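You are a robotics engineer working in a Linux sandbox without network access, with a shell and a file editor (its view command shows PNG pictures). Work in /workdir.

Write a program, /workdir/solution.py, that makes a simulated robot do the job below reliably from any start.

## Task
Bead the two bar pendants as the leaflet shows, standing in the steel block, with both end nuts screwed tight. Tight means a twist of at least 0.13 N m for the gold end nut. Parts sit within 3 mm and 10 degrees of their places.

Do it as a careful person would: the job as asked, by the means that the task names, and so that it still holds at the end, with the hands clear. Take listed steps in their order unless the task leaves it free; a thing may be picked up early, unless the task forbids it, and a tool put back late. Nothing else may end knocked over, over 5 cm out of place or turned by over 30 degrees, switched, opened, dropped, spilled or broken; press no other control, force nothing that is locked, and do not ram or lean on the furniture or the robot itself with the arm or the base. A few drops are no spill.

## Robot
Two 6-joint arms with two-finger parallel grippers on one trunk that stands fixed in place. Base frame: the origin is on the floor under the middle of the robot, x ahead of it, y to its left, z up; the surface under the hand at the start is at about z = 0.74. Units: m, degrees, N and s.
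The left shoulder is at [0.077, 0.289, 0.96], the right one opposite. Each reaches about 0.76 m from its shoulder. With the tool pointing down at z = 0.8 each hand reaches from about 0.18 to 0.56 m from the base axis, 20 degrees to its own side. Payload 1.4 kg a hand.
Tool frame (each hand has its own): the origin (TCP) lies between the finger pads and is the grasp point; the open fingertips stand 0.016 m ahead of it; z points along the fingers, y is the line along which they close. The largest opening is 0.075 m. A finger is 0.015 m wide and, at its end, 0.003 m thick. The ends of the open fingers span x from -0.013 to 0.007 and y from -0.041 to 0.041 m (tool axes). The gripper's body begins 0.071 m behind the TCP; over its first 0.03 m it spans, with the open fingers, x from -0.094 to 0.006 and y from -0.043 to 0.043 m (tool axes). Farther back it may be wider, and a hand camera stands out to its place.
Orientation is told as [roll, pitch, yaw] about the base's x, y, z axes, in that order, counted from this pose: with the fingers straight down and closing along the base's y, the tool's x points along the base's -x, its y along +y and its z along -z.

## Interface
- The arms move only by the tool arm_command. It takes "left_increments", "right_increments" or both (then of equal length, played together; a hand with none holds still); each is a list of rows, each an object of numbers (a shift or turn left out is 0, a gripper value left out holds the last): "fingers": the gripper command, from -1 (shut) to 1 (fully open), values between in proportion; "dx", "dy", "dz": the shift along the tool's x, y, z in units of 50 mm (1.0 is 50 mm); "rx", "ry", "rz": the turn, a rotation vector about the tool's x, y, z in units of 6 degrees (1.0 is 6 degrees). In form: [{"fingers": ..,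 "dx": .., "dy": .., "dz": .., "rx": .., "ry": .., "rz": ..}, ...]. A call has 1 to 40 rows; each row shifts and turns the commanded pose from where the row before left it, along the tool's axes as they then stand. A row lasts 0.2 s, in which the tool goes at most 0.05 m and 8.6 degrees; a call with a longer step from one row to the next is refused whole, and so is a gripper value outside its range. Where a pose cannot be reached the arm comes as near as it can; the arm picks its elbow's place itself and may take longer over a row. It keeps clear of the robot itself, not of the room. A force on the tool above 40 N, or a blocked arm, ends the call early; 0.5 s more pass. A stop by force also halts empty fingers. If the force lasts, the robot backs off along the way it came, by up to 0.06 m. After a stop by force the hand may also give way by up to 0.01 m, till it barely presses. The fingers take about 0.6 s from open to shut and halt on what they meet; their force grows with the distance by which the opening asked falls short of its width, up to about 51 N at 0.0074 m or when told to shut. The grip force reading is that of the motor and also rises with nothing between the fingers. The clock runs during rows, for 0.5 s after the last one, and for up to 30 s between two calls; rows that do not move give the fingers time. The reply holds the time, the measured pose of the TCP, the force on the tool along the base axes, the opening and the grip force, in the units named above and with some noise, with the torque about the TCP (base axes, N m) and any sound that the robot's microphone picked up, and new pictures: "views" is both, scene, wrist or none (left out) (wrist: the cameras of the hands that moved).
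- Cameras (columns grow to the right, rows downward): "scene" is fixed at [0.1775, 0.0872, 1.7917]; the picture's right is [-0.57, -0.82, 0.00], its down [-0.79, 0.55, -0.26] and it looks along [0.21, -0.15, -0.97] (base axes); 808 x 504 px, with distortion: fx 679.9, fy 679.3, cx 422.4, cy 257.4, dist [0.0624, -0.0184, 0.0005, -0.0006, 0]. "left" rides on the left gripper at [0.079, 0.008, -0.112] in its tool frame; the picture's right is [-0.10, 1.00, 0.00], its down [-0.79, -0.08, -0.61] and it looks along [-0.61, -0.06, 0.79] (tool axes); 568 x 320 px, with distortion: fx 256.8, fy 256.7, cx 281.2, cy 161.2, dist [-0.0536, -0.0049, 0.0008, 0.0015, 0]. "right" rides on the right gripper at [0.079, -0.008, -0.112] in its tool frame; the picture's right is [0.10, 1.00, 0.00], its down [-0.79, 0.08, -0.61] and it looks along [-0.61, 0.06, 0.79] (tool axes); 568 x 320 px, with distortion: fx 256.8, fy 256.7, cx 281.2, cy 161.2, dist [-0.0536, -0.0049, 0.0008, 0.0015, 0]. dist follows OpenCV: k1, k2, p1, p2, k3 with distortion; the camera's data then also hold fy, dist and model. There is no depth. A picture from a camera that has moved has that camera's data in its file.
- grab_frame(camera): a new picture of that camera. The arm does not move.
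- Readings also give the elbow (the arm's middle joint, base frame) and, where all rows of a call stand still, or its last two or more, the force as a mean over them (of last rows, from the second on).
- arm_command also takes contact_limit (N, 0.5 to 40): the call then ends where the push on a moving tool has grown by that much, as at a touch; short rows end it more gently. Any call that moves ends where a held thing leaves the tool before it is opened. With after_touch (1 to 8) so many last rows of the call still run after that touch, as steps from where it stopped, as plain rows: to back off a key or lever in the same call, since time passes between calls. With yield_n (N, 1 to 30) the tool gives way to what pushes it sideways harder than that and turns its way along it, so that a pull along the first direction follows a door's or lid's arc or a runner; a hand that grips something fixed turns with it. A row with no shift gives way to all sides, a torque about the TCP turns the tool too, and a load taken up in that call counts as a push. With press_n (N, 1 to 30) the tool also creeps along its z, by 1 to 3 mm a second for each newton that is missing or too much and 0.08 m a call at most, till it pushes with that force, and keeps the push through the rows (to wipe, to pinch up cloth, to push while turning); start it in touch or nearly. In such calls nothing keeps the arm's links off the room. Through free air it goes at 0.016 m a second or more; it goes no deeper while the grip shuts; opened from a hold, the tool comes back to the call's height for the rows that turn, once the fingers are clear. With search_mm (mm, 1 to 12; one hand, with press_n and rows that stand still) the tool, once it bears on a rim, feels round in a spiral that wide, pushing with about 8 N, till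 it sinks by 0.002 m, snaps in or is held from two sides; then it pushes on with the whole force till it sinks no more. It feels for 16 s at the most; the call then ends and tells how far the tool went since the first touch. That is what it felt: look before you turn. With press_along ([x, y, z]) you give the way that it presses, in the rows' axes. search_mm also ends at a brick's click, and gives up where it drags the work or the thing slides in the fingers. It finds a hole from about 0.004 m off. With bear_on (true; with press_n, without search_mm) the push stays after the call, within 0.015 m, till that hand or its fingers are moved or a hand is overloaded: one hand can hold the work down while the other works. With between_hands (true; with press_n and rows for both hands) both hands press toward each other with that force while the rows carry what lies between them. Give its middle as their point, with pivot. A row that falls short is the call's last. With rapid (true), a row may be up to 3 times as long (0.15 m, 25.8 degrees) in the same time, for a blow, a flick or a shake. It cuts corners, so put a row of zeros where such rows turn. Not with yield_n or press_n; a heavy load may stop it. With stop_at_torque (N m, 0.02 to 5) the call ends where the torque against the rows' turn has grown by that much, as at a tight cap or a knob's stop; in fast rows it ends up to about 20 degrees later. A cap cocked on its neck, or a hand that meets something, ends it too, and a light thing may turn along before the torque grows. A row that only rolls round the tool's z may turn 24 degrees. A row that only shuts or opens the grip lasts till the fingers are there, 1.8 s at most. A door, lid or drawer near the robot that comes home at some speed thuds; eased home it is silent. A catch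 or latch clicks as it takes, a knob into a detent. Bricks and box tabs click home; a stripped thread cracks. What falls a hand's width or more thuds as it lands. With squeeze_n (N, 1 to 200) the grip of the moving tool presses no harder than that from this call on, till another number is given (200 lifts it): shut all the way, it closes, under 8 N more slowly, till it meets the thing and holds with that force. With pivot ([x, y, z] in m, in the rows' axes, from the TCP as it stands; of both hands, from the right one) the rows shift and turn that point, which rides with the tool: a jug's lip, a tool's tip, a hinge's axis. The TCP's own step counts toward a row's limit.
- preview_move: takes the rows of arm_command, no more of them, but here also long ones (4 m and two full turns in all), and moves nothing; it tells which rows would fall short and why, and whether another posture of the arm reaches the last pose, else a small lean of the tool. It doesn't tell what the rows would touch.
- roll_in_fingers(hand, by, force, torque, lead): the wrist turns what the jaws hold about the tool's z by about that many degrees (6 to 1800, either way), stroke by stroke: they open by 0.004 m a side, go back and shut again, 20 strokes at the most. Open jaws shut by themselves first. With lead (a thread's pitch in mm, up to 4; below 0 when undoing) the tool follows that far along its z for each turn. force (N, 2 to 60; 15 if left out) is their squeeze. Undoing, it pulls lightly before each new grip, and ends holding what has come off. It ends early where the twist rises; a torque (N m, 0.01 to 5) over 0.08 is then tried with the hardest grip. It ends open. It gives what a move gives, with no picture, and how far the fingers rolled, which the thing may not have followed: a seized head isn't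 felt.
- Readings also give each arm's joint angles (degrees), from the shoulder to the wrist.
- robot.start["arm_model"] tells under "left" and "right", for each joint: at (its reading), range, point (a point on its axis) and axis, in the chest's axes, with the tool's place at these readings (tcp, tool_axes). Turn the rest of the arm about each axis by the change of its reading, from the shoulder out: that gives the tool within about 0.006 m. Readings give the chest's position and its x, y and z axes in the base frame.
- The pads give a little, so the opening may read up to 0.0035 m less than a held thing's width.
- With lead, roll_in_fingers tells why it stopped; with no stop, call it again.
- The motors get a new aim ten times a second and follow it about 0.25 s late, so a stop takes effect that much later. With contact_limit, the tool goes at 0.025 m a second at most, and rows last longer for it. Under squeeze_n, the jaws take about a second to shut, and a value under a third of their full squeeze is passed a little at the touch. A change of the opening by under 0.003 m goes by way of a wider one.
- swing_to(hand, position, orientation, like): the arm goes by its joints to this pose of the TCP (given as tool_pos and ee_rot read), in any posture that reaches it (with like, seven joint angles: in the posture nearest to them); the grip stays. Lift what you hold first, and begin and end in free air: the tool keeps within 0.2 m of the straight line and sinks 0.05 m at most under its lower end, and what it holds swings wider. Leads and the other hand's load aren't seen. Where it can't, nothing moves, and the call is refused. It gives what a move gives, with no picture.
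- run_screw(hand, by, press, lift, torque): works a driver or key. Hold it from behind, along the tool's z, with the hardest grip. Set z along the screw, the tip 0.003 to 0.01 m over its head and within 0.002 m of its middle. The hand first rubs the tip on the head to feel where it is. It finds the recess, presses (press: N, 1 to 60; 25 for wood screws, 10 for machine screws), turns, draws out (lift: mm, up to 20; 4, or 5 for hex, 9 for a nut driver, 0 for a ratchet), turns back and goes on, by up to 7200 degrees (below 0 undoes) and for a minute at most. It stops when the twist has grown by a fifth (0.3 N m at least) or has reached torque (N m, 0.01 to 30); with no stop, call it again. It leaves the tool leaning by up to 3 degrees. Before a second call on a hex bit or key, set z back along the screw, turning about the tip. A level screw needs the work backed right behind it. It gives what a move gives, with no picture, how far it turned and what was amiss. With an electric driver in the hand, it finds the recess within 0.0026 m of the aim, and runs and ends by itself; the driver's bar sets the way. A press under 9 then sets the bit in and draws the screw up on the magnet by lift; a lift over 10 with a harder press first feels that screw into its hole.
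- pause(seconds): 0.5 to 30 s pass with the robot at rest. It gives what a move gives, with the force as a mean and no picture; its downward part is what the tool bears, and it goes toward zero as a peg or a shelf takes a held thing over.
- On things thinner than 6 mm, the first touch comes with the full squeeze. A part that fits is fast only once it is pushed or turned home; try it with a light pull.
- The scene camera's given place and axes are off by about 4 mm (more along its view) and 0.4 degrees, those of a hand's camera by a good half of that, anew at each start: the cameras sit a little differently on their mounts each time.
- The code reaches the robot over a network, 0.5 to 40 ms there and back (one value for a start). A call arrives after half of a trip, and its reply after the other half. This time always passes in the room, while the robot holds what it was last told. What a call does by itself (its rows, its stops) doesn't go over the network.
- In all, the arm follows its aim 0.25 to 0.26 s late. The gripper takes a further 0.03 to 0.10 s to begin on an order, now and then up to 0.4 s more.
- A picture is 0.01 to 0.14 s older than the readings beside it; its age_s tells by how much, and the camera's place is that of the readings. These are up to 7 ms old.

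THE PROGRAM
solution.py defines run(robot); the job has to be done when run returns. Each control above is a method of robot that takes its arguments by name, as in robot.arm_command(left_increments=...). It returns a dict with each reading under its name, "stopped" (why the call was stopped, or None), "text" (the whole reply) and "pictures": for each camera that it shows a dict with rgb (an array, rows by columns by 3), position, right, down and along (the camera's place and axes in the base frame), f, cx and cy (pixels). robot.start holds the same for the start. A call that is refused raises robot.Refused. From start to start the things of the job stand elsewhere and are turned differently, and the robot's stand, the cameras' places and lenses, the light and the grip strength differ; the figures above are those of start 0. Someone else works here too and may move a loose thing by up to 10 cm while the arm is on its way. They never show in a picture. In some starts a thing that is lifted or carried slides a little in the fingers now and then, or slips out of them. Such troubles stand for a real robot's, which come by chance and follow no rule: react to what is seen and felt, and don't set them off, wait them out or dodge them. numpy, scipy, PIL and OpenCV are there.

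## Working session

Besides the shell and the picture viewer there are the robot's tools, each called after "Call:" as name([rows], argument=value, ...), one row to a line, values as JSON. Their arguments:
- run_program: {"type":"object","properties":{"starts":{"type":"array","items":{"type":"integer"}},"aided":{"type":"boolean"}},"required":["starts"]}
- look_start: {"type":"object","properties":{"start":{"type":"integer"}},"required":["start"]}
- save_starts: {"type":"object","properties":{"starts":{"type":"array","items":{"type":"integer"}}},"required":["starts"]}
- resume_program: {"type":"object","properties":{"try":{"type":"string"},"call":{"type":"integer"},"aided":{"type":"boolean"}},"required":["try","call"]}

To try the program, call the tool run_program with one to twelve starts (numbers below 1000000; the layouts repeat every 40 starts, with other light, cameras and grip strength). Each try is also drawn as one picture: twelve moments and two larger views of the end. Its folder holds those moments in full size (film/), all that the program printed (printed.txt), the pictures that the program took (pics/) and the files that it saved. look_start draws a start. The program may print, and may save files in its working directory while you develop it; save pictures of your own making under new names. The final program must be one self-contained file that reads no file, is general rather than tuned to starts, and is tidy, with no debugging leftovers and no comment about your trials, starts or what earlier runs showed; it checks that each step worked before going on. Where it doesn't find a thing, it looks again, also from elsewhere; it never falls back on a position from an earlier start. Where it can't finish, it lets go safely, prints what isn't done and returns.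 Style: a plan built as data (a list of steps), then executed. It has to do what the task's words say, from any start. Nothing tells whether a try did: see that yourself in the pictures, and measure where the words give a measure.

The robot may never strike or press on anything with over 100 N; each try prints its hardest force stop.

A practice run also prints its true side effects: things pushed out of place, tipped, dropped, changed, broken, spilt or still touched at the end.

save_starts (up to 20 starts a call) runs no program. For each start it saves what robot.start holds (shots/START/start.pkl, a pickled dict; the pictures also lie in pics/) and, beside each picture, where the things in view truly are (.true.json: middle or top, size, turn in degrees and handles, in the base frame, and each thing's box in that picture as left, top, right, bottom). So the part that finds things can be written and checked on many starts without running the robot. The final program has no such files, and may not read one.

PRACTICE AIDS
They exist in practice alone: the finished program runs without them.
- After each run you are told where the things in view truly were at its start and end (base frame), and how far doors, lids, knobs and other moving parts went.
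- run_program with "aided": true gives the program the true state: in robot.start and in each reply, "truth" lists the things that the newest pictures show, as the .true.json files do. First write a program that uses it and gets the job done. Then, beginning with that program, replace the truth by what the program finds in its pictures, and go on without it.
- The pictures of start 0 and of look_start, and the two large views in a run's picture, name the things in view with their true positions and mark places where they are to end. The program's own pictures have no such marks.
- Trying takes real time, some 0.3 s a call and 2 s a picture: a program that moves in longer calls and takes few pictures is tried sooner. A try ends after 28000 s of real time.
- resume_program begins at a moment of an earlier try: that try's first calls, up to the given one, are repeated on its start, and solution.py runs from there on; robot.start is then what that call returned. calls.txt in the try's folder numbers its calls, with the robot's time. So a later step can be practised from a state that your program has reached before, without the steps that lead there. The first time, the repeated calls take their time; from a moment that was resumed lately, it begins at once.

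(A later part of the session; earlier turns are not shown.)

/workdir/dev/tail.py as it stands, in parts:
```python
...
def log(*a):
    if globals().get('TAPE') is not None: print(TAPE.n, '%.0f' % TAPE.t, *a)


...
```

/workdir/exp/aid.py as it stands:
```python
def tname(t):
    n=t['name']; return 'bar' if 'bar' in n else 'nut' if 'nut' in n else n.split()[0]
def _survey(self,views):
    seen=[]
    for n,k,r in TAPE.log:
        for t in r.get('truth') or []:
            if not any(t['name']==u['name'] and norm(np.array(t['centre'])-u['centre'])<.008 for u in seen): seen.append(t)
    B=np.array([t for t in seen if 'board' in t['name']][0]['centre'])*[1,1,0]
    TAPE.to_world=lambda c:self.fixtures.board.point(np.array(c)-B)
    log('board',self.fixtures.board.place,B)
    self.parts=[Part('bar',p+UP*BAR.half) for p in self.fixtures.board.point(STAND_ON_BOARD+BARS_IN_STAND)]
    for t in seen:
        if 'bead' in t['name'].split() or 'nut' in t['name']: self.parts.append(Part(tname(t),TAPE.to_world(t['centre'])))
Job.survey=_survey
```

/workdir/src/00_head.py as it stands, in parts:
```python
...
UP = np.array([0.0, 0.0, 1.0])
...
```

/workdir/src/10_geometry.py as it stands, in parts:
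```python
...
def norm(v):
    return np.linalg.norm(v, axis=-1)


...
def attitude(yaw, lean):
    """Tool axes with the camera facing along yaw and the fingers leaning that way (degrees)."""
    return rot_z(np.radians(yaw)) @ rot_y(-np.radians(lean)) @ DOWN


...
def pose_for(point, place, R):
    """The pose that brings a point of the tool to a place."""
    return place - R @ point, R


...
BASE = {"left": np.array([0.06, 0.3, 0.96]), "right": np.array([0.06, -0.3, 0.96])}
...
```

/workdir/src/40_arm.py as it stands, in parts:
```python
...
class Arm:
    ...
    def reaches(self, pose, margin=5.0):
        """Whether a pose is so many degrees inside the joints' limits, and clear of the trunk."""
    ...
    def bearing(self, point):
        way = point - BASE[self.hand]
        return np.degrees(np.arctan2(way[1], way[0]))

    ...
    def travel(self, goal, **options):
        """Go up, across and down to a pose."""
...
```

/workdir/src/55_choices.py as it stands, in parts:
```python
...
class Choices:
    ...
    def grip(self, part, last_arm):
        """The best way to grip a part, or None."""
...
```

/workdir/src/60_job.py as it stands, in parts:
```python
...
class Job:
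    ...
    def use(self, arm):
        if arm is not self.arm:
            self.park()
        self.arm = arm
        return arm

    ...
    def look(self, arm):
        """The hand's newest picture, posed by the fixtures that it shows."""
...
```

```bash
cd /workdir; cat src/55_choices.py; cat src/90_plan.py; cat dev/build.py dev/tail.py dev/lib.py
```

```text
# ---------------------------------------------------------------- choosing grips and places

Grip = namedtuple("Grip", "arm R point opening")
Hold = namedtuple("Hold", "arm part point axis")
LEANS = (-28, -22, -15, -7, 0, 6, 12, 17, 21, 25, 28, 33, 38, 42, 45)
STRINGING_LEANS = (11, 29)
TURNS = (0, 15, -15, 30, -30, 45, -45, 60, -60, 75, -75, 90, -90)
TURNING_SPOT = {"left": np.array([0.375, 0.27, BOARD_Z]), "right": np.array([0.375, -0.27, BOARD_Z])}


def upright_lean(hold):
    """The lean of the tool at which the held part stands upright."""
    lean = np.degrees(np.arctan2(-hold.axis[0], -hold.axis[2]))
    return (lean + 80) % 180 - 80 if hold.part.kind is BEAD else lean


class Choices:
    """Ways to take a part toward one of the two slots, with the room as it is now."""

    def __init__(self, arms, fixtures, others, strung, side):
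        self.arms, self.fixtures, self.side = arms, fixtures, side
        loose = [ball for part in others for ball in part.balls()]
        bars = {s: [np.r_[fixtures.slot(s) + h * UP, 0.009] for h in np.arange(0, 0.071, 0.01)]
                for s in HANDS if strung[s]}
        self.space = Space(fixtures, loose + sum(bars.values(), []))
        bars.pop(side, None)
        self.slot_space = Space(fixtures, loose + sum(bars.values(), []))
        self.spots = self.free_spots()
        self.known = {}

    def over_slot(self, hold, yaw=None):
        """The tool's axes for putting a held part on, or None if that can't be done as it is held."""
        arm, lean, slot = hold.arm, upright_lean(hold), self.fixtures.slot(self.side)
        if abs(hold.axis[1]) > 0.3 or not STRINGING_LEANS[0] < lean < STRINGING_LEANS[1]:
            return None
        if hold.part.kind is BAR:
            heights = (0.005, 0.032)
            yaws = [yaw + np.degrees(self.fixtures.block.place[2]) + half for half in (0, 180)]
        else:
            heights = (0.036, BAR_HEIGHT + 0.022)
            yaws = [arm.bearing(slot) + turn for turn in TURNS[:7]]
        for R in (attitude(yaw, lean) for yaw in yaws):
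            low, high = (pose_for(hold.point, slot + h * UP, R) for h in heights)
            if arm.reaches(high) and self.slot_space.risk(arm, low, 0.013, 0.024, BLOCK_Z) < 2:
                return R
        return None

    def free_spots(self):
        """Places on the board with nothing near them."""
        fixtures = self.fixtures
        grid = product(np.linspace(-0.084, 0.084, 7), np.linspace(-0.28, 0.28, 21), [BOARD_Z])
        spots = fixtures.board.point(np.array(list(grid)))
        balls = self.space.balls
        gap = (norm(flat(spots[:, None] - balls[:, :3])) - 2.5 * balls[:, 3]).min(1)
        return spots[(gap > 0.022) & (fixtures.block.outside(spots) > 0.03)
                     & (fixtures.stand.outside(spots) > 0.03)]

    def handy(self, spot):
        """Whether an arm could take an upright part straight from a spot to the slot."""
        key = tuple(spot)
            ends = (spot + 0.01 * UP, self.fixtures.slot(self.side) + 0.09 * UP)
            self.known[key] = any(all(arm.reaches((p, attitude(arm.bearing(p), 22)), 7) for p in ends)
                                  for arm in self.arms.values())

    def put_down(self, hold):
        """(cost, place of the part's middle, the tool's axes) for putting a held part on the board.

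        It is stood upright where the wrist allows, else laid where the next grip can do that.
        """
        arm, slot = hold.arm, self.fixtures.slot(self.side)
        by_ends = abs(hold.axis[1]) > 0.7
        options = []
        for lean in LEANS:
            tilt = 90 if by_ends else abs((upright_lean(hold) - lean + 180) % 360 - 180)
            stands = tilt < 27
            if not stands and abs(tilt - 90) > 20:
                continue
            cost = (tilt / 10 if stands else 8 + abs(tilt - 90) / 8) + abs(lean - 12) / 60
            for spot, turn in product(self.spots, TURNS[:1] + TURNS[3:5] + TURNS[7:9]):
                if stands:
                    away = 5 * norm(spot - slot) + 3 * (not self.handy(spot))
                else:
                    away = 15 * norm(spot - TURNING_SPOT[arm.hand])
                options.append((cost + away + abs(turn) / 60, (cost + away, spot, turn, lean)))

        def placing(option):
            cost, spot, turn, lean = option
            R = attitude(arm.bearing(spot) + turn, lean)
            height = max(hold.part.moved(spot, R @ hold.axis).depth, R[2] @ (hold.point - fingertip(R)))
            return cost, spot + height * UP, R

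        def risk(option):
            _, place, R = placing(option)
            return self.space.risk(arm, pose_for(hold.point, place, R), 0.013, 0.026, BOARD_Z)

        choice = cheapest(options, risk)
        return choice and placing(choice)

    def onward_cost(self, hold, yaw):
        """The cost of what must follow a grip."""
        bar = hold.part.kind is BAR
        key = (hold.arm.hand, round(upright_lean(hold)), abs(hold.axis[1]) > 0.7, bar and round(yaw))
            if self.over_slot(hold, yaw - np.degrees(self.fixtures.stand.place[2])) is not None:
                self.known[key] = 0
            else:
                placing = None if bar else self.put_down(hold)
                self.known[key] = 5 + placing[0] if placing else np.inf

    def grip(self, part, last_arm):
        """The best way to grip a part, or None."""
        floor = float(self.fixtures.ground(part.centre))
        height = max(part.centre[2] - floor, 0.0055)
        options = []
        for arm in self.arms.values():
            bearing = arm.bearing(part.centre)
            turns = TURNS
            if part.tilt > 15:
                along = np.degrees(np.arctan2(part.axis[1], part.axis[0])) - bearing
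                turns = (along + np.arange(0, 360, 90 if abs(part.tilt - 90) < 15 else 180) + 180) % 360 - 180
            for turn, lean, shift, opening in product(turns, LEANS, (0, 0.0025, -0.0025), (0.027, 0.022)):
                cost = (abs(lean - 20) / 12 + abs(turn) / 60 + abs(shift) / 0.003
                        + (opening < 0.025) + 0.3 * (arm is not last_arm))
                options.append((cost, (arm, bearing + turn, lean, shift, opening)))

        def grip_of(option):
            arm, yaw, lean, shift, opening = option
            R = attitude(yaw, lean)
            by_ends = abs(part.axis @ R[:, 1]) > 0.7
            return Grip(arm, R, pad_point(R, height, shift), opening + 0.003 * by_ends)

        def extra_cost(option):
            arm, R, point, opening = grip_of(option)
            pose = pose_for(point, flat(part.centre) + (floor + height) * UP, R)
            cost = self.space.risk(arm, pose, part.kind.width, opening, floor)
            if cost == np.inf:
                return cost
            tips = pose[0] + (fingertip(R) + np.outer([-0.5, 0.5], [0, opening, 0])) @ R.T
            if floor == BOARD_Z:
                cost += np.clip(1 + self.fixtures.board.outside(tips).min() / 0.004, 0, 2) * 4
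            return cost + self.onward_cost(Hold(arm, part, point, part.axis @ R), option[1])

        choice = cheapest(options, extra_cost)
        return choice and grip_of(choice)
# ---------------------------------------------------------------- the plan

PLAN = [
    (Job.seat, "bar", "left"), (Job.seat, "bar", "right"),
    (Job.string, "red", "left"), (Job.string, "green", "right"),
    (Job.string, "white", "left"), (Job.string, "blue", "right"),
    (Job.string, "black", "left"), (Job.string, "yellow", "right"),
    (Job.string, "white", "left"), (Job.string, "blue", "right"),
    (Job.cap, "nut", "left"), (Job.tighten, "nut", "left"),
    (Job.cap, "nut", "right"), (Job.tighten, "nut", "right"),
]


def run(robot):
    job = Job(robot)
    job.get_bearings()
    for skill, name, side in PLAN:
        log("=====", skill.__name__, name, side)
        skill(job, name, side)
    job.park()
"""build.py [final] | [experiment.py] [tape upto]"""
import sys,glob
def source(): return '\n\n'.join(open(f).read().rstrip('\n')+'\n' for f in sorted(glob.glob('/workdir/src/*.py')))
if __name__=='__main__':
    a=sys.argv[1:]; s=source()
    if a[:1]!=['final']:
        if a and a[0].endswith('.py'): s+='\n\n'+open(a.pop(0)).read()
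        s+='\nMAIN = run\nRESUME = %r\n'%((a[0],int(a[1])) if a else (),)+open('/workdir/dev/tail.py').read()
    compile(s,'solution.py','exec'); open('/workdir/solution.py','w').write(s)


# ================================================================ development harness
import pickle as _pickle, os as _os, traceback as _tb
np.set_printoptions(precision=2, suppress=True, linewidth=190)


def _pack(r):
    r = dict(r)
    if r.get('pictures'):
        r['pictures'] = {k: dict(v, rgb=cv2.imencode('.png', v['rgb'])[1]) for k, v in r['pictures'].items()}
    return r


def _unpack(r):
    r = dict(r)
    if r.get('pictures'):
        r['pictures'] = {k: dict(v, rgb=cv2.imdecode(v['rgb'], 1)) for k, v in r['pictures'].items()}
    return r


class ReplayEnd(BaseException):
    pass


class Tape:
    """Records calls; replays the first `upto` calls of an old tape before going live."""
    def __init__(s, robot, old=None, upto=None):
        s.robot = robot; s.old = _pickle.load(open(old, 'rb')) if old else None
        s.upto = (len(s.old) - 1 if upto is None else upto) if old else 0
        s.Refused = robot.Refused if robot else type('Refused', (Exception,), {})
        s.start = _unpack(s.old[0][2]) if old else robot.start
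        s.log = [('start', {}, _pack(s.start))]; s.truth = s.start.get('truth'); s.pics = 0; s.t = 0; s.seen = {}

    @property
    def n(s): return len(s.log) - 1

    def __getattr__(s, name):
        def call(**kw):
            i = len(s.log)
            if i <= s.upto:
                if s.old[i][0] != name: raise ReplayEnd(f'diverged at {i}: {name} for {s.old[i][0]}')
                s.log.append(s.old[i]); r = _unpack(s.old[i][2])
            elif s.robot is None: raise ReplayEnd('end of tape')
            else:
                r = getattr(s.robot, name)(**kw); s.log.append((name, kw, _pack(r)))
            if r.get('truth'): s.truth = r['truth']
            s.t = r.get('t', s.t)
            if r.get('stopped'): print('!!!! stopped', i, r['stopped'])
            s.pics += len(r.get('pictures') or {})
            return r
        return call


_print = print


def print(*a, **k):
    if globals().get('TAPE') is None or TAPE.robot is None: _print(*a, **k)
    elif TAPE.n >= TAPE.upto:
        with open('log.txt', 'a') as f: _print(*a, file=f)


def log(*a):
    if globals().get('TAPE') is not None: print(TAPE.n, '%.0f' % TAPE.t, *a)


def run(robot):
    global TAPE
    TAPE = Tape(robot, *RESUME)
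    try:
        MAIN(TAPE)
    except Exception:
        print(_tb.format_exc()); _print(_tb.format_exc()[-300:])
    finally:
        _pickle.dump(TAPE.log, open('tape.pkl', 'wb'))
        _print('calls', TAPE.n, 'pictures', TAPE.pics)
import sys,glob,pickle
sys.path.insert(0,'/workdir/dev')
for _f in sorted(glob.glob('/workdir/src/*.py')): exec(compile(open(_f).read(),_f,'exec'))
_main=globals().get('run')
exec(open('/workdir/dev/tail.py').read())
run=_main
def last_run(start=None): return sorted(glob.glob('/workdir/runs/*_start%s'%('*' if start is None else start)))[-1]
def load_tape(d): return [(n,k,_unpack(r)) for n,k,r in pickle.load(open(d+'/tape.pkl','rb'))]
def crop(rgb,uv,h=40,S=4,flip=False):
    M=np.float32([[1/S,0,uv[0]-h+.5/S],[0,1/S,uv[1]-h+.5/S]])
    im=cv2.warpAffine(np.ascontiguousarray(rgb[...,::-1]),M,(2*h*S,2*h*S),flags=cv2.INTER_CUBIC|cv2.WARP_INVERSE_MAP)
    return im[::-1,::-1].copy() if flip else im
def sheet(ims,n,name='/workdir/tmp/a.png'):
    ims=list(ims)+[ims[0]*0]*(-len(ims)%n); cv2.imwrite(name,np.vstack([np.hstack(ims[i:i+n]) for i in range(0,len(ims),n)]))
def label(im,t): cv2.putText(im,str(t),(3,14),0,.45,(0,255,0),1,cv2.LINE_AA); return im
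def scatter(x,y,cols=None,size=420,title=''):
    x=np.array(x,float);y=np.array(y,float); im=np.full((size,size,3),255,np.uint8)
    def sc(v): lo,hi=v.min(),v.max(); hi+=1e-9; return lo,hi,40+(v-lo)/(hi-lo)*(size-55)
    a,b,u=sc(x); c,d,w=sc(y)
    for t in np.linspace(0,1,5):
        k=int(40+t*(size-55)); cv2.line(im,(k,0),(k,size),(225,)*3); cv2.line(im,(0,size-k),(size,size-k),(225,)*3)
        cv2.putText(im,'%.3g'%(a+t*(b-a)),(k-18,size-8),0,.35,(0,0,0)); cv2.putText(im,'%.3g'%(c+t*(d-c)),(0,size-k),0,.35,(0,0,0))
    for i in range(len(x)): cv2.circle(im,(int(u[i]),size-int(w[i])),3,(0,0,0) if cols is None else tuple(int(t) for t in cols[i]),-1)
    cv2.putText(im,title,(50,12),0,.45,(0,0,0)); return im
def overlay(view,pts,centre=None,h=20,S=10,flip=True,stretch=False):
    uv=view.project(pts); c=uv.mean(0) if centre is None else np.array(centre,float)
    im=crop(view.rgb,c,h,S)
    if stretch: im=((im-float(im.min()))/(float(im.max())-im.min())*255).astype(np.uint8)
    for u in (uv-c+h)*S-.5: cv2.circle(im,(int(u[0]*4),int(u[1]*4)),5,(0,255,0),-1,cv2.LINE_AA,2)
    return im[::-1,::-1].copy() if flip else im
def replay(exp,tape,upto=None):
    """runs an experiment file on a tape, offline"""
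    global TAPE
    TAPE=Tape(None,tape+'/tape.pkl',upto); exec(open(exp).read(),globals())
    try: run(TAPE)
    except ReplayEnd as e: _print(e)
def rerun(d,patch=None,quiet=True):
    """replays a run offline with the solution.py that it ran; returns its globals"""
    s=open(d+'/solution.py').read(); G={'__name__':'x'}; exec(compile(s,'old','exec'),G)
    if quiet: G['print']=lambda *a,**k:None
    if patch: patch(G)
    G['TAPE']=G['Tape'](None,d+'/tape.pkl')
    try: G['MAIN'](G['TAPE'])
    except BaseException as e: _print('  end:',repr(e)[:100])
    return G
```

```bash
cd /workdir; cat src/60_job.py
```

```text
# ---------------------------------------------------------------- the job

PARK = {"left": np.array([0.22, 0.42, 0.97]), "right": np.array([0.22, -0.42, 0.97])}
SIGN = {"left": 1, "right": -1}
OVERVIEWS = [((-0.09, 0.12, 0.93), -25, 15, 0.04), ((-0.06, 0.02, 0.9), -10, 25, 0.02),
             ((0.01, 0.06, 0.91), -90, -15, 0.075), ((0.01, 0.19, 0.91), -90, -15, 0.02),
             ((0.01, 0.33, 0.91), -80, -15, 0.075)]
TAB_TILT = np.radians(10)
TAB_PUSHES = np.repeat([[2.5, 0, -0.5], [0.3, 3, -0.5], [2, 0.3, -1], [0.3, 2, -1], [0.3, 0.3, -1.5]], 3, 0)
SEARCH = np.array([[0, 0], [1.5, 0], [-1.5, 0], [0, 0], [3, 0], [-3, 0], [0, 1.3], [0, -1.3]]) / 1000


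class Job:
    """The robot's skills, and what it knows of the work."""

    def __init__(self, robot):
        self.robot = robot
        self.calibration = Calibration()
        self.arms = {hand: Arm(robot, hand, self.calibration) for hand in HANDS}
        self.arm = None
        self.hold = None
        self.parts = []
        self.strung = {side: [] for side in HANDS}

    @property
    def fixtures(self):
        return self.calibration.fixtures()

    def choices(self, side, part):
        others = [other for other in self.parts if other is not part]
        return Choices(self.arms, self.fixtures, others, self.strung, side)

    # ---- arms

    def park(self):
        """Move the working arm out of the way."""
        arm, self.arm = self.arm, None
        if arm:
            place = PARK[arm.hand]
            arm.travel((place, attitude(arm.bearing(place), 12)))

    def use(self, arm):
        if arm is not self.arm:
            self.park()
        self.arm = arm
        return arm

    # ---- looking

    def look(self, arm):
        """The hand's newest picture, posed by the fixtures that it shows."""
        view = arm.picture()
        if self.hold:
            held = self.hold.part.moved(self.hold.point, self.hold.axis)
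            view.hidden |= cover(view, [held.points], 5)
        empty = [side for side in HANDS if not self.strung[side]]
        view.located = self.calibration.locate(arm, view, empty)
        log("look", arm.hand[0], view.located > 0, f"{view.fits.sum()}/{len(view.fits)}")
        return view

    def overview(self, arm, number):
        """Take a hand to one of the places from which it sees much of the table."""
        (x, y, z), yaw, lean, opening = OVERVIEWS[number]
        side = SIGN[arm.hand]
        pose = self.fixtures.board.point([x, side * y, z]), attitude(side * yaw, lean)
        self.use(arm).travel(arm.eased(pose), opening=opening, look=True)
        arm.learn_mount()

    def find_board(self):
        """Of the places where the board seems to be, take the one that best fits a hand's picture."""
        guesses = board_guesses(View(self.robot.start["pictures"]["scene"]))
        for number, arm in product((0, 1), self.arms.values()):
            self.calibration.start_over(guesses[0])
            self.overview(arm, number)
            view = arm.picture()
            trials = guesses + board_guesses(view.at(*self.calibration.camera_pose(arm)), 2)
            shares = []
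            for board in trials:
                self.calibration.start_over(board)
                shares.append(self.calibration.locate(arm, view, HANDS))
            log("board", np.array(trials).ravel(), np.array(shares))
            if max(shares) > 0:
                self.calibration.start_over(next(b for b, s in zip(trials, shares) if s > max(shares) - 0.03))
                self.calibration.locate(arm, view, HANDS)
                return
        raise Trouble("the board was not found")

    def get_bearings(self):
        """Park the arms, find the board, and learn each arm's errors from pictures of it."""
        for hand, arm in self.arms.items():
            arm.learn_mount()
            arm.anchor()
            arm.go((PARK[hand], attitude(arm.bearing(PARK[hand]), 12)))
        self.find_board()
        views = []
        for arm, number in product(self.arms.values(), range(len(OVERVIEWS))):
            self.overview(arm, number)
            views.append(self.look(arm))
        self.survey(views)

    def survey(self, views):
        raise NotImplementedError

    def find(self, name):
        found = [part for part in self.parts if part.name == name]
        if not found:
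            raise Trouble(f"no {name} was found")
        return max(found, key=lambda part: part.centre[1])

    def sighted(self, view, part, span):
        """The part's middle, from its outline in a picture and the height at which it rests."""
        shift, score = search(view, part, level_ways(view, part.centre), (span, span))
        log("sighted", part.name, shift * 1e3, round(score, 2), (part.centre + shift) * 1e3)
        if score < 0.3:
            raise Trouble(f"the {part.name} was not where it had been seen")
        return part.centre + shift

    def measure_hold(self, view):
        """Find the held part in the picture; its height in the fingers is known from the grip."""
        arm, part, point, axis = self.hold
        view = view.at(*arm.mount)
        view.hidden = cover(view, hand_hulls(arm.opening), 1)
        ways = np.array([np.cross(axis, [0, 1, 0]), [0, 1, 0]])
        shift, score = search(view, part.moved(point, axis), ways, (0.009, 0.0015))
        log("hold", (point + shift) * 1e3, shift * 1e3, round(score, 2))
        self.hold = self.hold._replace(point=point + shift)

    def rod_tip(self, view, side):
        """Where the tip of a seated bar is."""
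        tip = self.fixtures.slot(side) + BAR_HEIGHT * UP
        shift, score = search(view, Part("tip", tip), level_ways(view, tip), (0.003, 0.005))
        log("rod", shift * 1e3, round(score, 2))
        return tip + shift

    # ---- taking and putting down

    def pick(self, part, grip):
        """Set the fingertips down on either side of a part, and shut them on it."""
        arm, R, point, opening = grip
        self.use(arm)
        floor = float(self.fixtures.ground(part.centre))
        height = R[2] @ (point - fingertip(R))

        def level():
            return flat(part.centre) + (floor + height) * UP

        arm.travel(pose_for(point, level() + 0.025 * UP, R), opening=opening, look=True)
        part.centre = self.sighted(self.look(arm), part, 0.009)
        for _ in range(4):
            arm.go(pose_for(point, level() + 0.016 * UP, R), step=0.006)
            depth = arm.come_down(point, level(), 0.005, 0.001)
            if depth > 0.0025:
                depth = level()[2] - arm.lower(point, level()[2] - 0.011)
            log("touch", round(depth * 1e3, 1))
            if depth > 0.008:
                raise Trouble("the fingertips did not meet the surface")
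            if depth < -0.004:
                raise Trouble("the fingertips came down on something")
            arm.relax(look=True)
            self.calibration.touched(arm, fingertip(R), floor)
            part.centre = self.sighted(self.look(arm), part, 0.005)
            off = (level() - arm.place(point)) @ rot_z(np.radians(yaw_and_lean(R)[0]))
            log("off", off * 1e3)
            if abs(off[0]) < 0.0025 and abs(off[1]) < 0.0035:
                break
        arm.fingers(0, squeeze_n=part.kind.squeeze)
        log("shut", round(arm.opening * 1e3, 1))
        if not 0.0095 < arm.opening < 0.0165:
            raise Trouble(f"the fingers did not get hold of the {part.name}")
        p, R = arm.pose
        middle = ((part.centre - p) @ R) * [1, 0, 1]
        middle += R[2] * (part.centre[2] - floor - R[2] @ (middle - fingertip(R)))
        self.hold = Hold(arm, part, middle, unit((part.axis @ R) * [1, 0, 1]))
        self.parts.remove(part)
        arm.go((p + 0.004 * UP, R), (p + 0.02 * UP, R), step=0.008, look=True)
        self.measure_hold(self.look(arm))

    def release(self, opening=0.025):
        arm, self.hold = self.hold.arm, None
        arm.relax()
        arm.fingers(opening)

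    def put_down(self, side):
        """Put the held part on a free place of the board."""
        arm, part, point, axis = self.hold
        placing = self.choices(side, part).put_down(self.hold)
        if placing is None:
            raise Trouble("there is no room to put a part down")
        _, place, R = placing
        arm.travel(pose_for(point, place + 0.01 * UP, R))
        arm.lower(point, place[2] - 0.004)
        self.parts.append(part.moved(flat(arm.place(point)) + (BOARD_Z + part.kind.half) * UP, UP))
        self.release()

    def bring(self, name, side):
        """Get a part into a hand that can put it on; returns the tool's axes for that."""
        for _ in range(6):
            part = self.find(name)
            choices = self.choices(side, part)
            grip = choices.grip(part, self.arm)
            if grip is None:
                raise Trouble(f"there is no way to grip the {name}")
            yaw = yaw_and_lean(grip.R)[0] - np.degrees(self.fixtures.stand.place[2])
            R = choices.over_slot(Hold(grip.arm, part, grip.point, part.axis @ grip.R), yaw)
            log("grip", name, part.centre, grip.arm.hand, np.round(yaw_and_lean(grip.R)), grip.point * 1e3, R is not None)
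            self.pick(part, grip)
            if R is not None:
                return R
            self.put_down(side)
        raise Trouble(f"the {name} could not be brought into reach")

    # ---- putting together

    def seat(self, name, side):
        """Stand a bar in a slot: a corner of its tab goes in first and slides into the slot's corner."""
        upright = self.bring(name, side)
        arm, way = self.hold.arm, np.array([-1, SIGN[side], 0])
        for twist in np.radians([0, 4, -4, 0, 7, -7]):
            block = self.fixtures.block.R
            R = rot_z(twist) @ upright
            tilt = block @ rot_y(way[0] * TAB_TILT) @ rot_x(-way[1] * TAB_TILT) @ block.T

            def corner():
                return (self.hold.point - (BAR.half + TAB_LENGTH) * self.hold.axis
                        + upright.T @ block @ (way * TAB_HALF))

            def entry():
                return self.fixtures.slot(side) + block @ (way * [0.0005, 0.003, 0])

            over = pose_for(corner(), entry() + 0.014 * UP, tilt @ R)
            if norm(flat(arm.pose[0] - over[0])) < 0.02:
                arm.go(over, step=0.008, look=True)
            else:
                arm.travel(over, look=True)
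            self.measure_hold(self.look(arm))
            slot = self.fixtures.slot(side)
            if arm.come_down(corner(), entry(), 0.003, 0.0008) < 0:
                arm.lower(corner(), BLOCK_Z - 0.003)
            nook, pushes = slot + block @ (way * [*SLOT_HALF, 0]), (TAB_PUSHES * (way + UP)) @ block.T
            arm.push_about(corner(), nook - 0.002 * UP, pushes)
            log("  slid", (arm.place(corner()) - nook) @ block * 1e3)
            arm.follow([pose_for(corner(), nook - 0.006 * UP, R)], turn=2.5, push=pushes[-1])
            log("  upright", (arm.place(corner()) - nook) @ block * 1e3)
            if arm.place(corner())[2] < BLOCK_Z - 0.004:
                break
            arm.go((arm.pose[0] + 0.014 * UP, arm.pose[1]), step=0.005)
        else:
            raise Trouble("the bar did not go into its slot")
        point, seated = self.hold.point, slot + BAR.half * UP
        arm.follow([pose_for(point, seated, R)], step=0.003, push=-1.5 * UP)
        log("seated", (arm.place(point) - seated) * 1e3)
        if arm.place(point)[2] > seated[2] + 0.0025:
            raise Trouble("the bar did not go down into its slot")
        self.release()
        self.strung[side].append(name)
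        arm.go(pose_for(point, seated + 0.03 * UP, R), pose_for(point, seated + 0.075 * UP, R),
               step=0.02, look=True)
        self.rod_tip(self.look(arm), side)

    def put_on(self, name, side):
        """Bring a bead or a nut onto a bar's tip; returns the tip's place and the tool's axes."""
        R = self.bring(name, side)
        arm, tip = self.hold.arm, self.fixtures.slot(side) + BAR_HEIGHT * UP
        ahead = rot_z(np.radians(yaw_and_lean(R)[0]))

        def end():
            return self.hold.point - self.hold.part.kind.half * self.hold.axis

        arm.travel(pose_for(end(), tip + 0.013 * UP, R), look=True)
        for offset in SEARCH:
            view = self.look(arm)
            self.measure_hold(view)
            tip = self.rod_tip(view, side)
            log("  over", (arm.place(end()) - tip) @ ahead * 1e3)
            if arm.come_down(end(), tip + ahead[:, :2] @ offset, 0.0055) > 0.003:
                return tip, R
            arm.lower(end(), tip[2] + 0.014, look=True)
        raise Trouble(f"the {name} did not go on")

    def string(self, name, side):
        """Thread a bead onto a bar and lower it toward the one before."""
        tip, R = self.put_on(name, side)
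        arm, _, point, _ = self.hold
        rest = BLOCK_Z + 2 * BAR.half + (2 * len(self.strung[side]) - 1) * BEAD.half
        low = flat(tip) + max(rest + 0.004, tip[2] - 0.025) * UP
        arm.follow([pose_for(point, low, R)], step=0.005)
        log("lowered", (arm.place(point) - low) * 1e3)
        self.release()
        self.strung[side].append(name)
        arm.go(pose_for(point, tip + 0.012 * UP, R), step=0.012, look=True)
        self.look(arm)

    def cap(self, name, side):
        """Set a nut on a bar's tip."""
        tip, R = self.put_on(name, side)
        arm, _, point, _ = self.hold
        arm.follow([pose_for(point, tip + 0.003 * UP, R)], push=-UP)
        log("capped", (arm.place(point) - tip) * 1e3)
        self.release()
        self.strung[side].append(name)
        arm.go(pose_for(point, tip + 0.022 * UP, R), step=0.012, look=True)
        self.look(arm)

    def stroke_for(self, place):
        """An arm, and the poses of its widest clockwise stroke about a nut."""
        for span in range(90, 20, -10):
            for arm in sorted(self.arms.values(), key=lambda arm: arm is not self.arm):
                turns = [attitude(arm.bearing(place) + turn, 15) for turn in np.linspace(span, -span, span // 4 + 2)]
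                poses = [pose_for(pad_point(R, 0.0065, 0), place, R) for R in turns]
                if all(arm.reaches(pose) and self.calibration.joints_for(arm.hand, pose)[2] > arm.STRETCHED
                       for pose in poses):
                    return arm, poses
        raise Trouble("no arm can turn the nut")

    def tighten(self, name, side):
        """Screw a nut down, stroke by stroke."""
        place = self.fixtures.slot(side) + (BAR_HEIGHT + 0.001) * UP
        arm, poses = self.stroke_for(place)
        self.use(arm)
        p, R = poses[0]
        arm.travel((p + 0.025 * UP, R), opening=0.025, look=True)
        self.look(arm)
        arm.go(poses[0], step=0.006)
        count = 0
        for stroke in range(int(2600 / (8 * len(poses)))):
            squeeze = 10 + 4 * count
            arm.fingers(0, squeeze_n=squeeze)
            point = pad_point(R, 0.0065, 0)
            log("stroke", stroke, len(poses), squeeze, round(arm.opening * 1e3, 1), (arm.place(point) - place) * 1e3)
            arm.follow(poses[1:], turn=8.4, push=-UP * (1.0 if stroke < 2 else 0.0), look=True)
            log("   turned", np.degrees(arm.lag), (arm.place(point) - place) * 1e3, arm.reply[arm.hand + "_moment"],
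                [(t["centre"], t["yaw"], t["tilt"]) for t in TAPE.truth if ("nut" in t["name"] or "block" in t["name"] or "bar" in t["name"]) and norm(flat(TAPE.to_world(t["centre"]) - place)) < (0.04 if "block" in t["name"] else 0.02)])
            count += abs(np.degrees(arm.lag[5])) > 0.9
            arm.fingers(0.024)
            if count > 3:
                break
            arm.go(*poses[-2::-1], turn=8.4)
        arm.go((arm.pose[0] + 0.03 * UP, arm.pose[1]), step=0.01)
```

```bash
cd /workdir
cat > exp/s1.py <<'E'
def _closeups(self, name, side):
    seen=[]
    for n,k,r in TAPE.log:
        for t in r.get('truth') or []:
            if ('bead' in t['name'].split() or 'nut' in t['name']) and 15<t['tilt']<165 and not any(norm(np.array(t['centre'])-u['centre'])<.008 for u in seen): seen.append(t)
    for t in seen:
        c=TAPE.to_world(t['centre'])
        arm=min(self.arms.values(),key=lambda a:norm(BASE[a.hand]-c))
        self.use(arm)
        for turn in (-50,0,50):
            for lean in (0,10,20,30,40,-10,-20):
                R=attitude(arm.bearing(c)+turn,lean)
                pose=pose_for(np.array([0,0,0.01]),c+0.045*UP,R)
                if arm.reaches(pose): break
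            else: continue
            arm.travel(pose,opening=0.05,look=True); self.look(arm); log('closeup',t['name'],t['tilt'],t['yaw'],turn,lean)
PLAN=[(_closeups,'','')]
E
cat exp/aid.py exp/s1.py > tmp/e.py; python3 dev/build.py tmp/e.py
```

```text
(no output)
```

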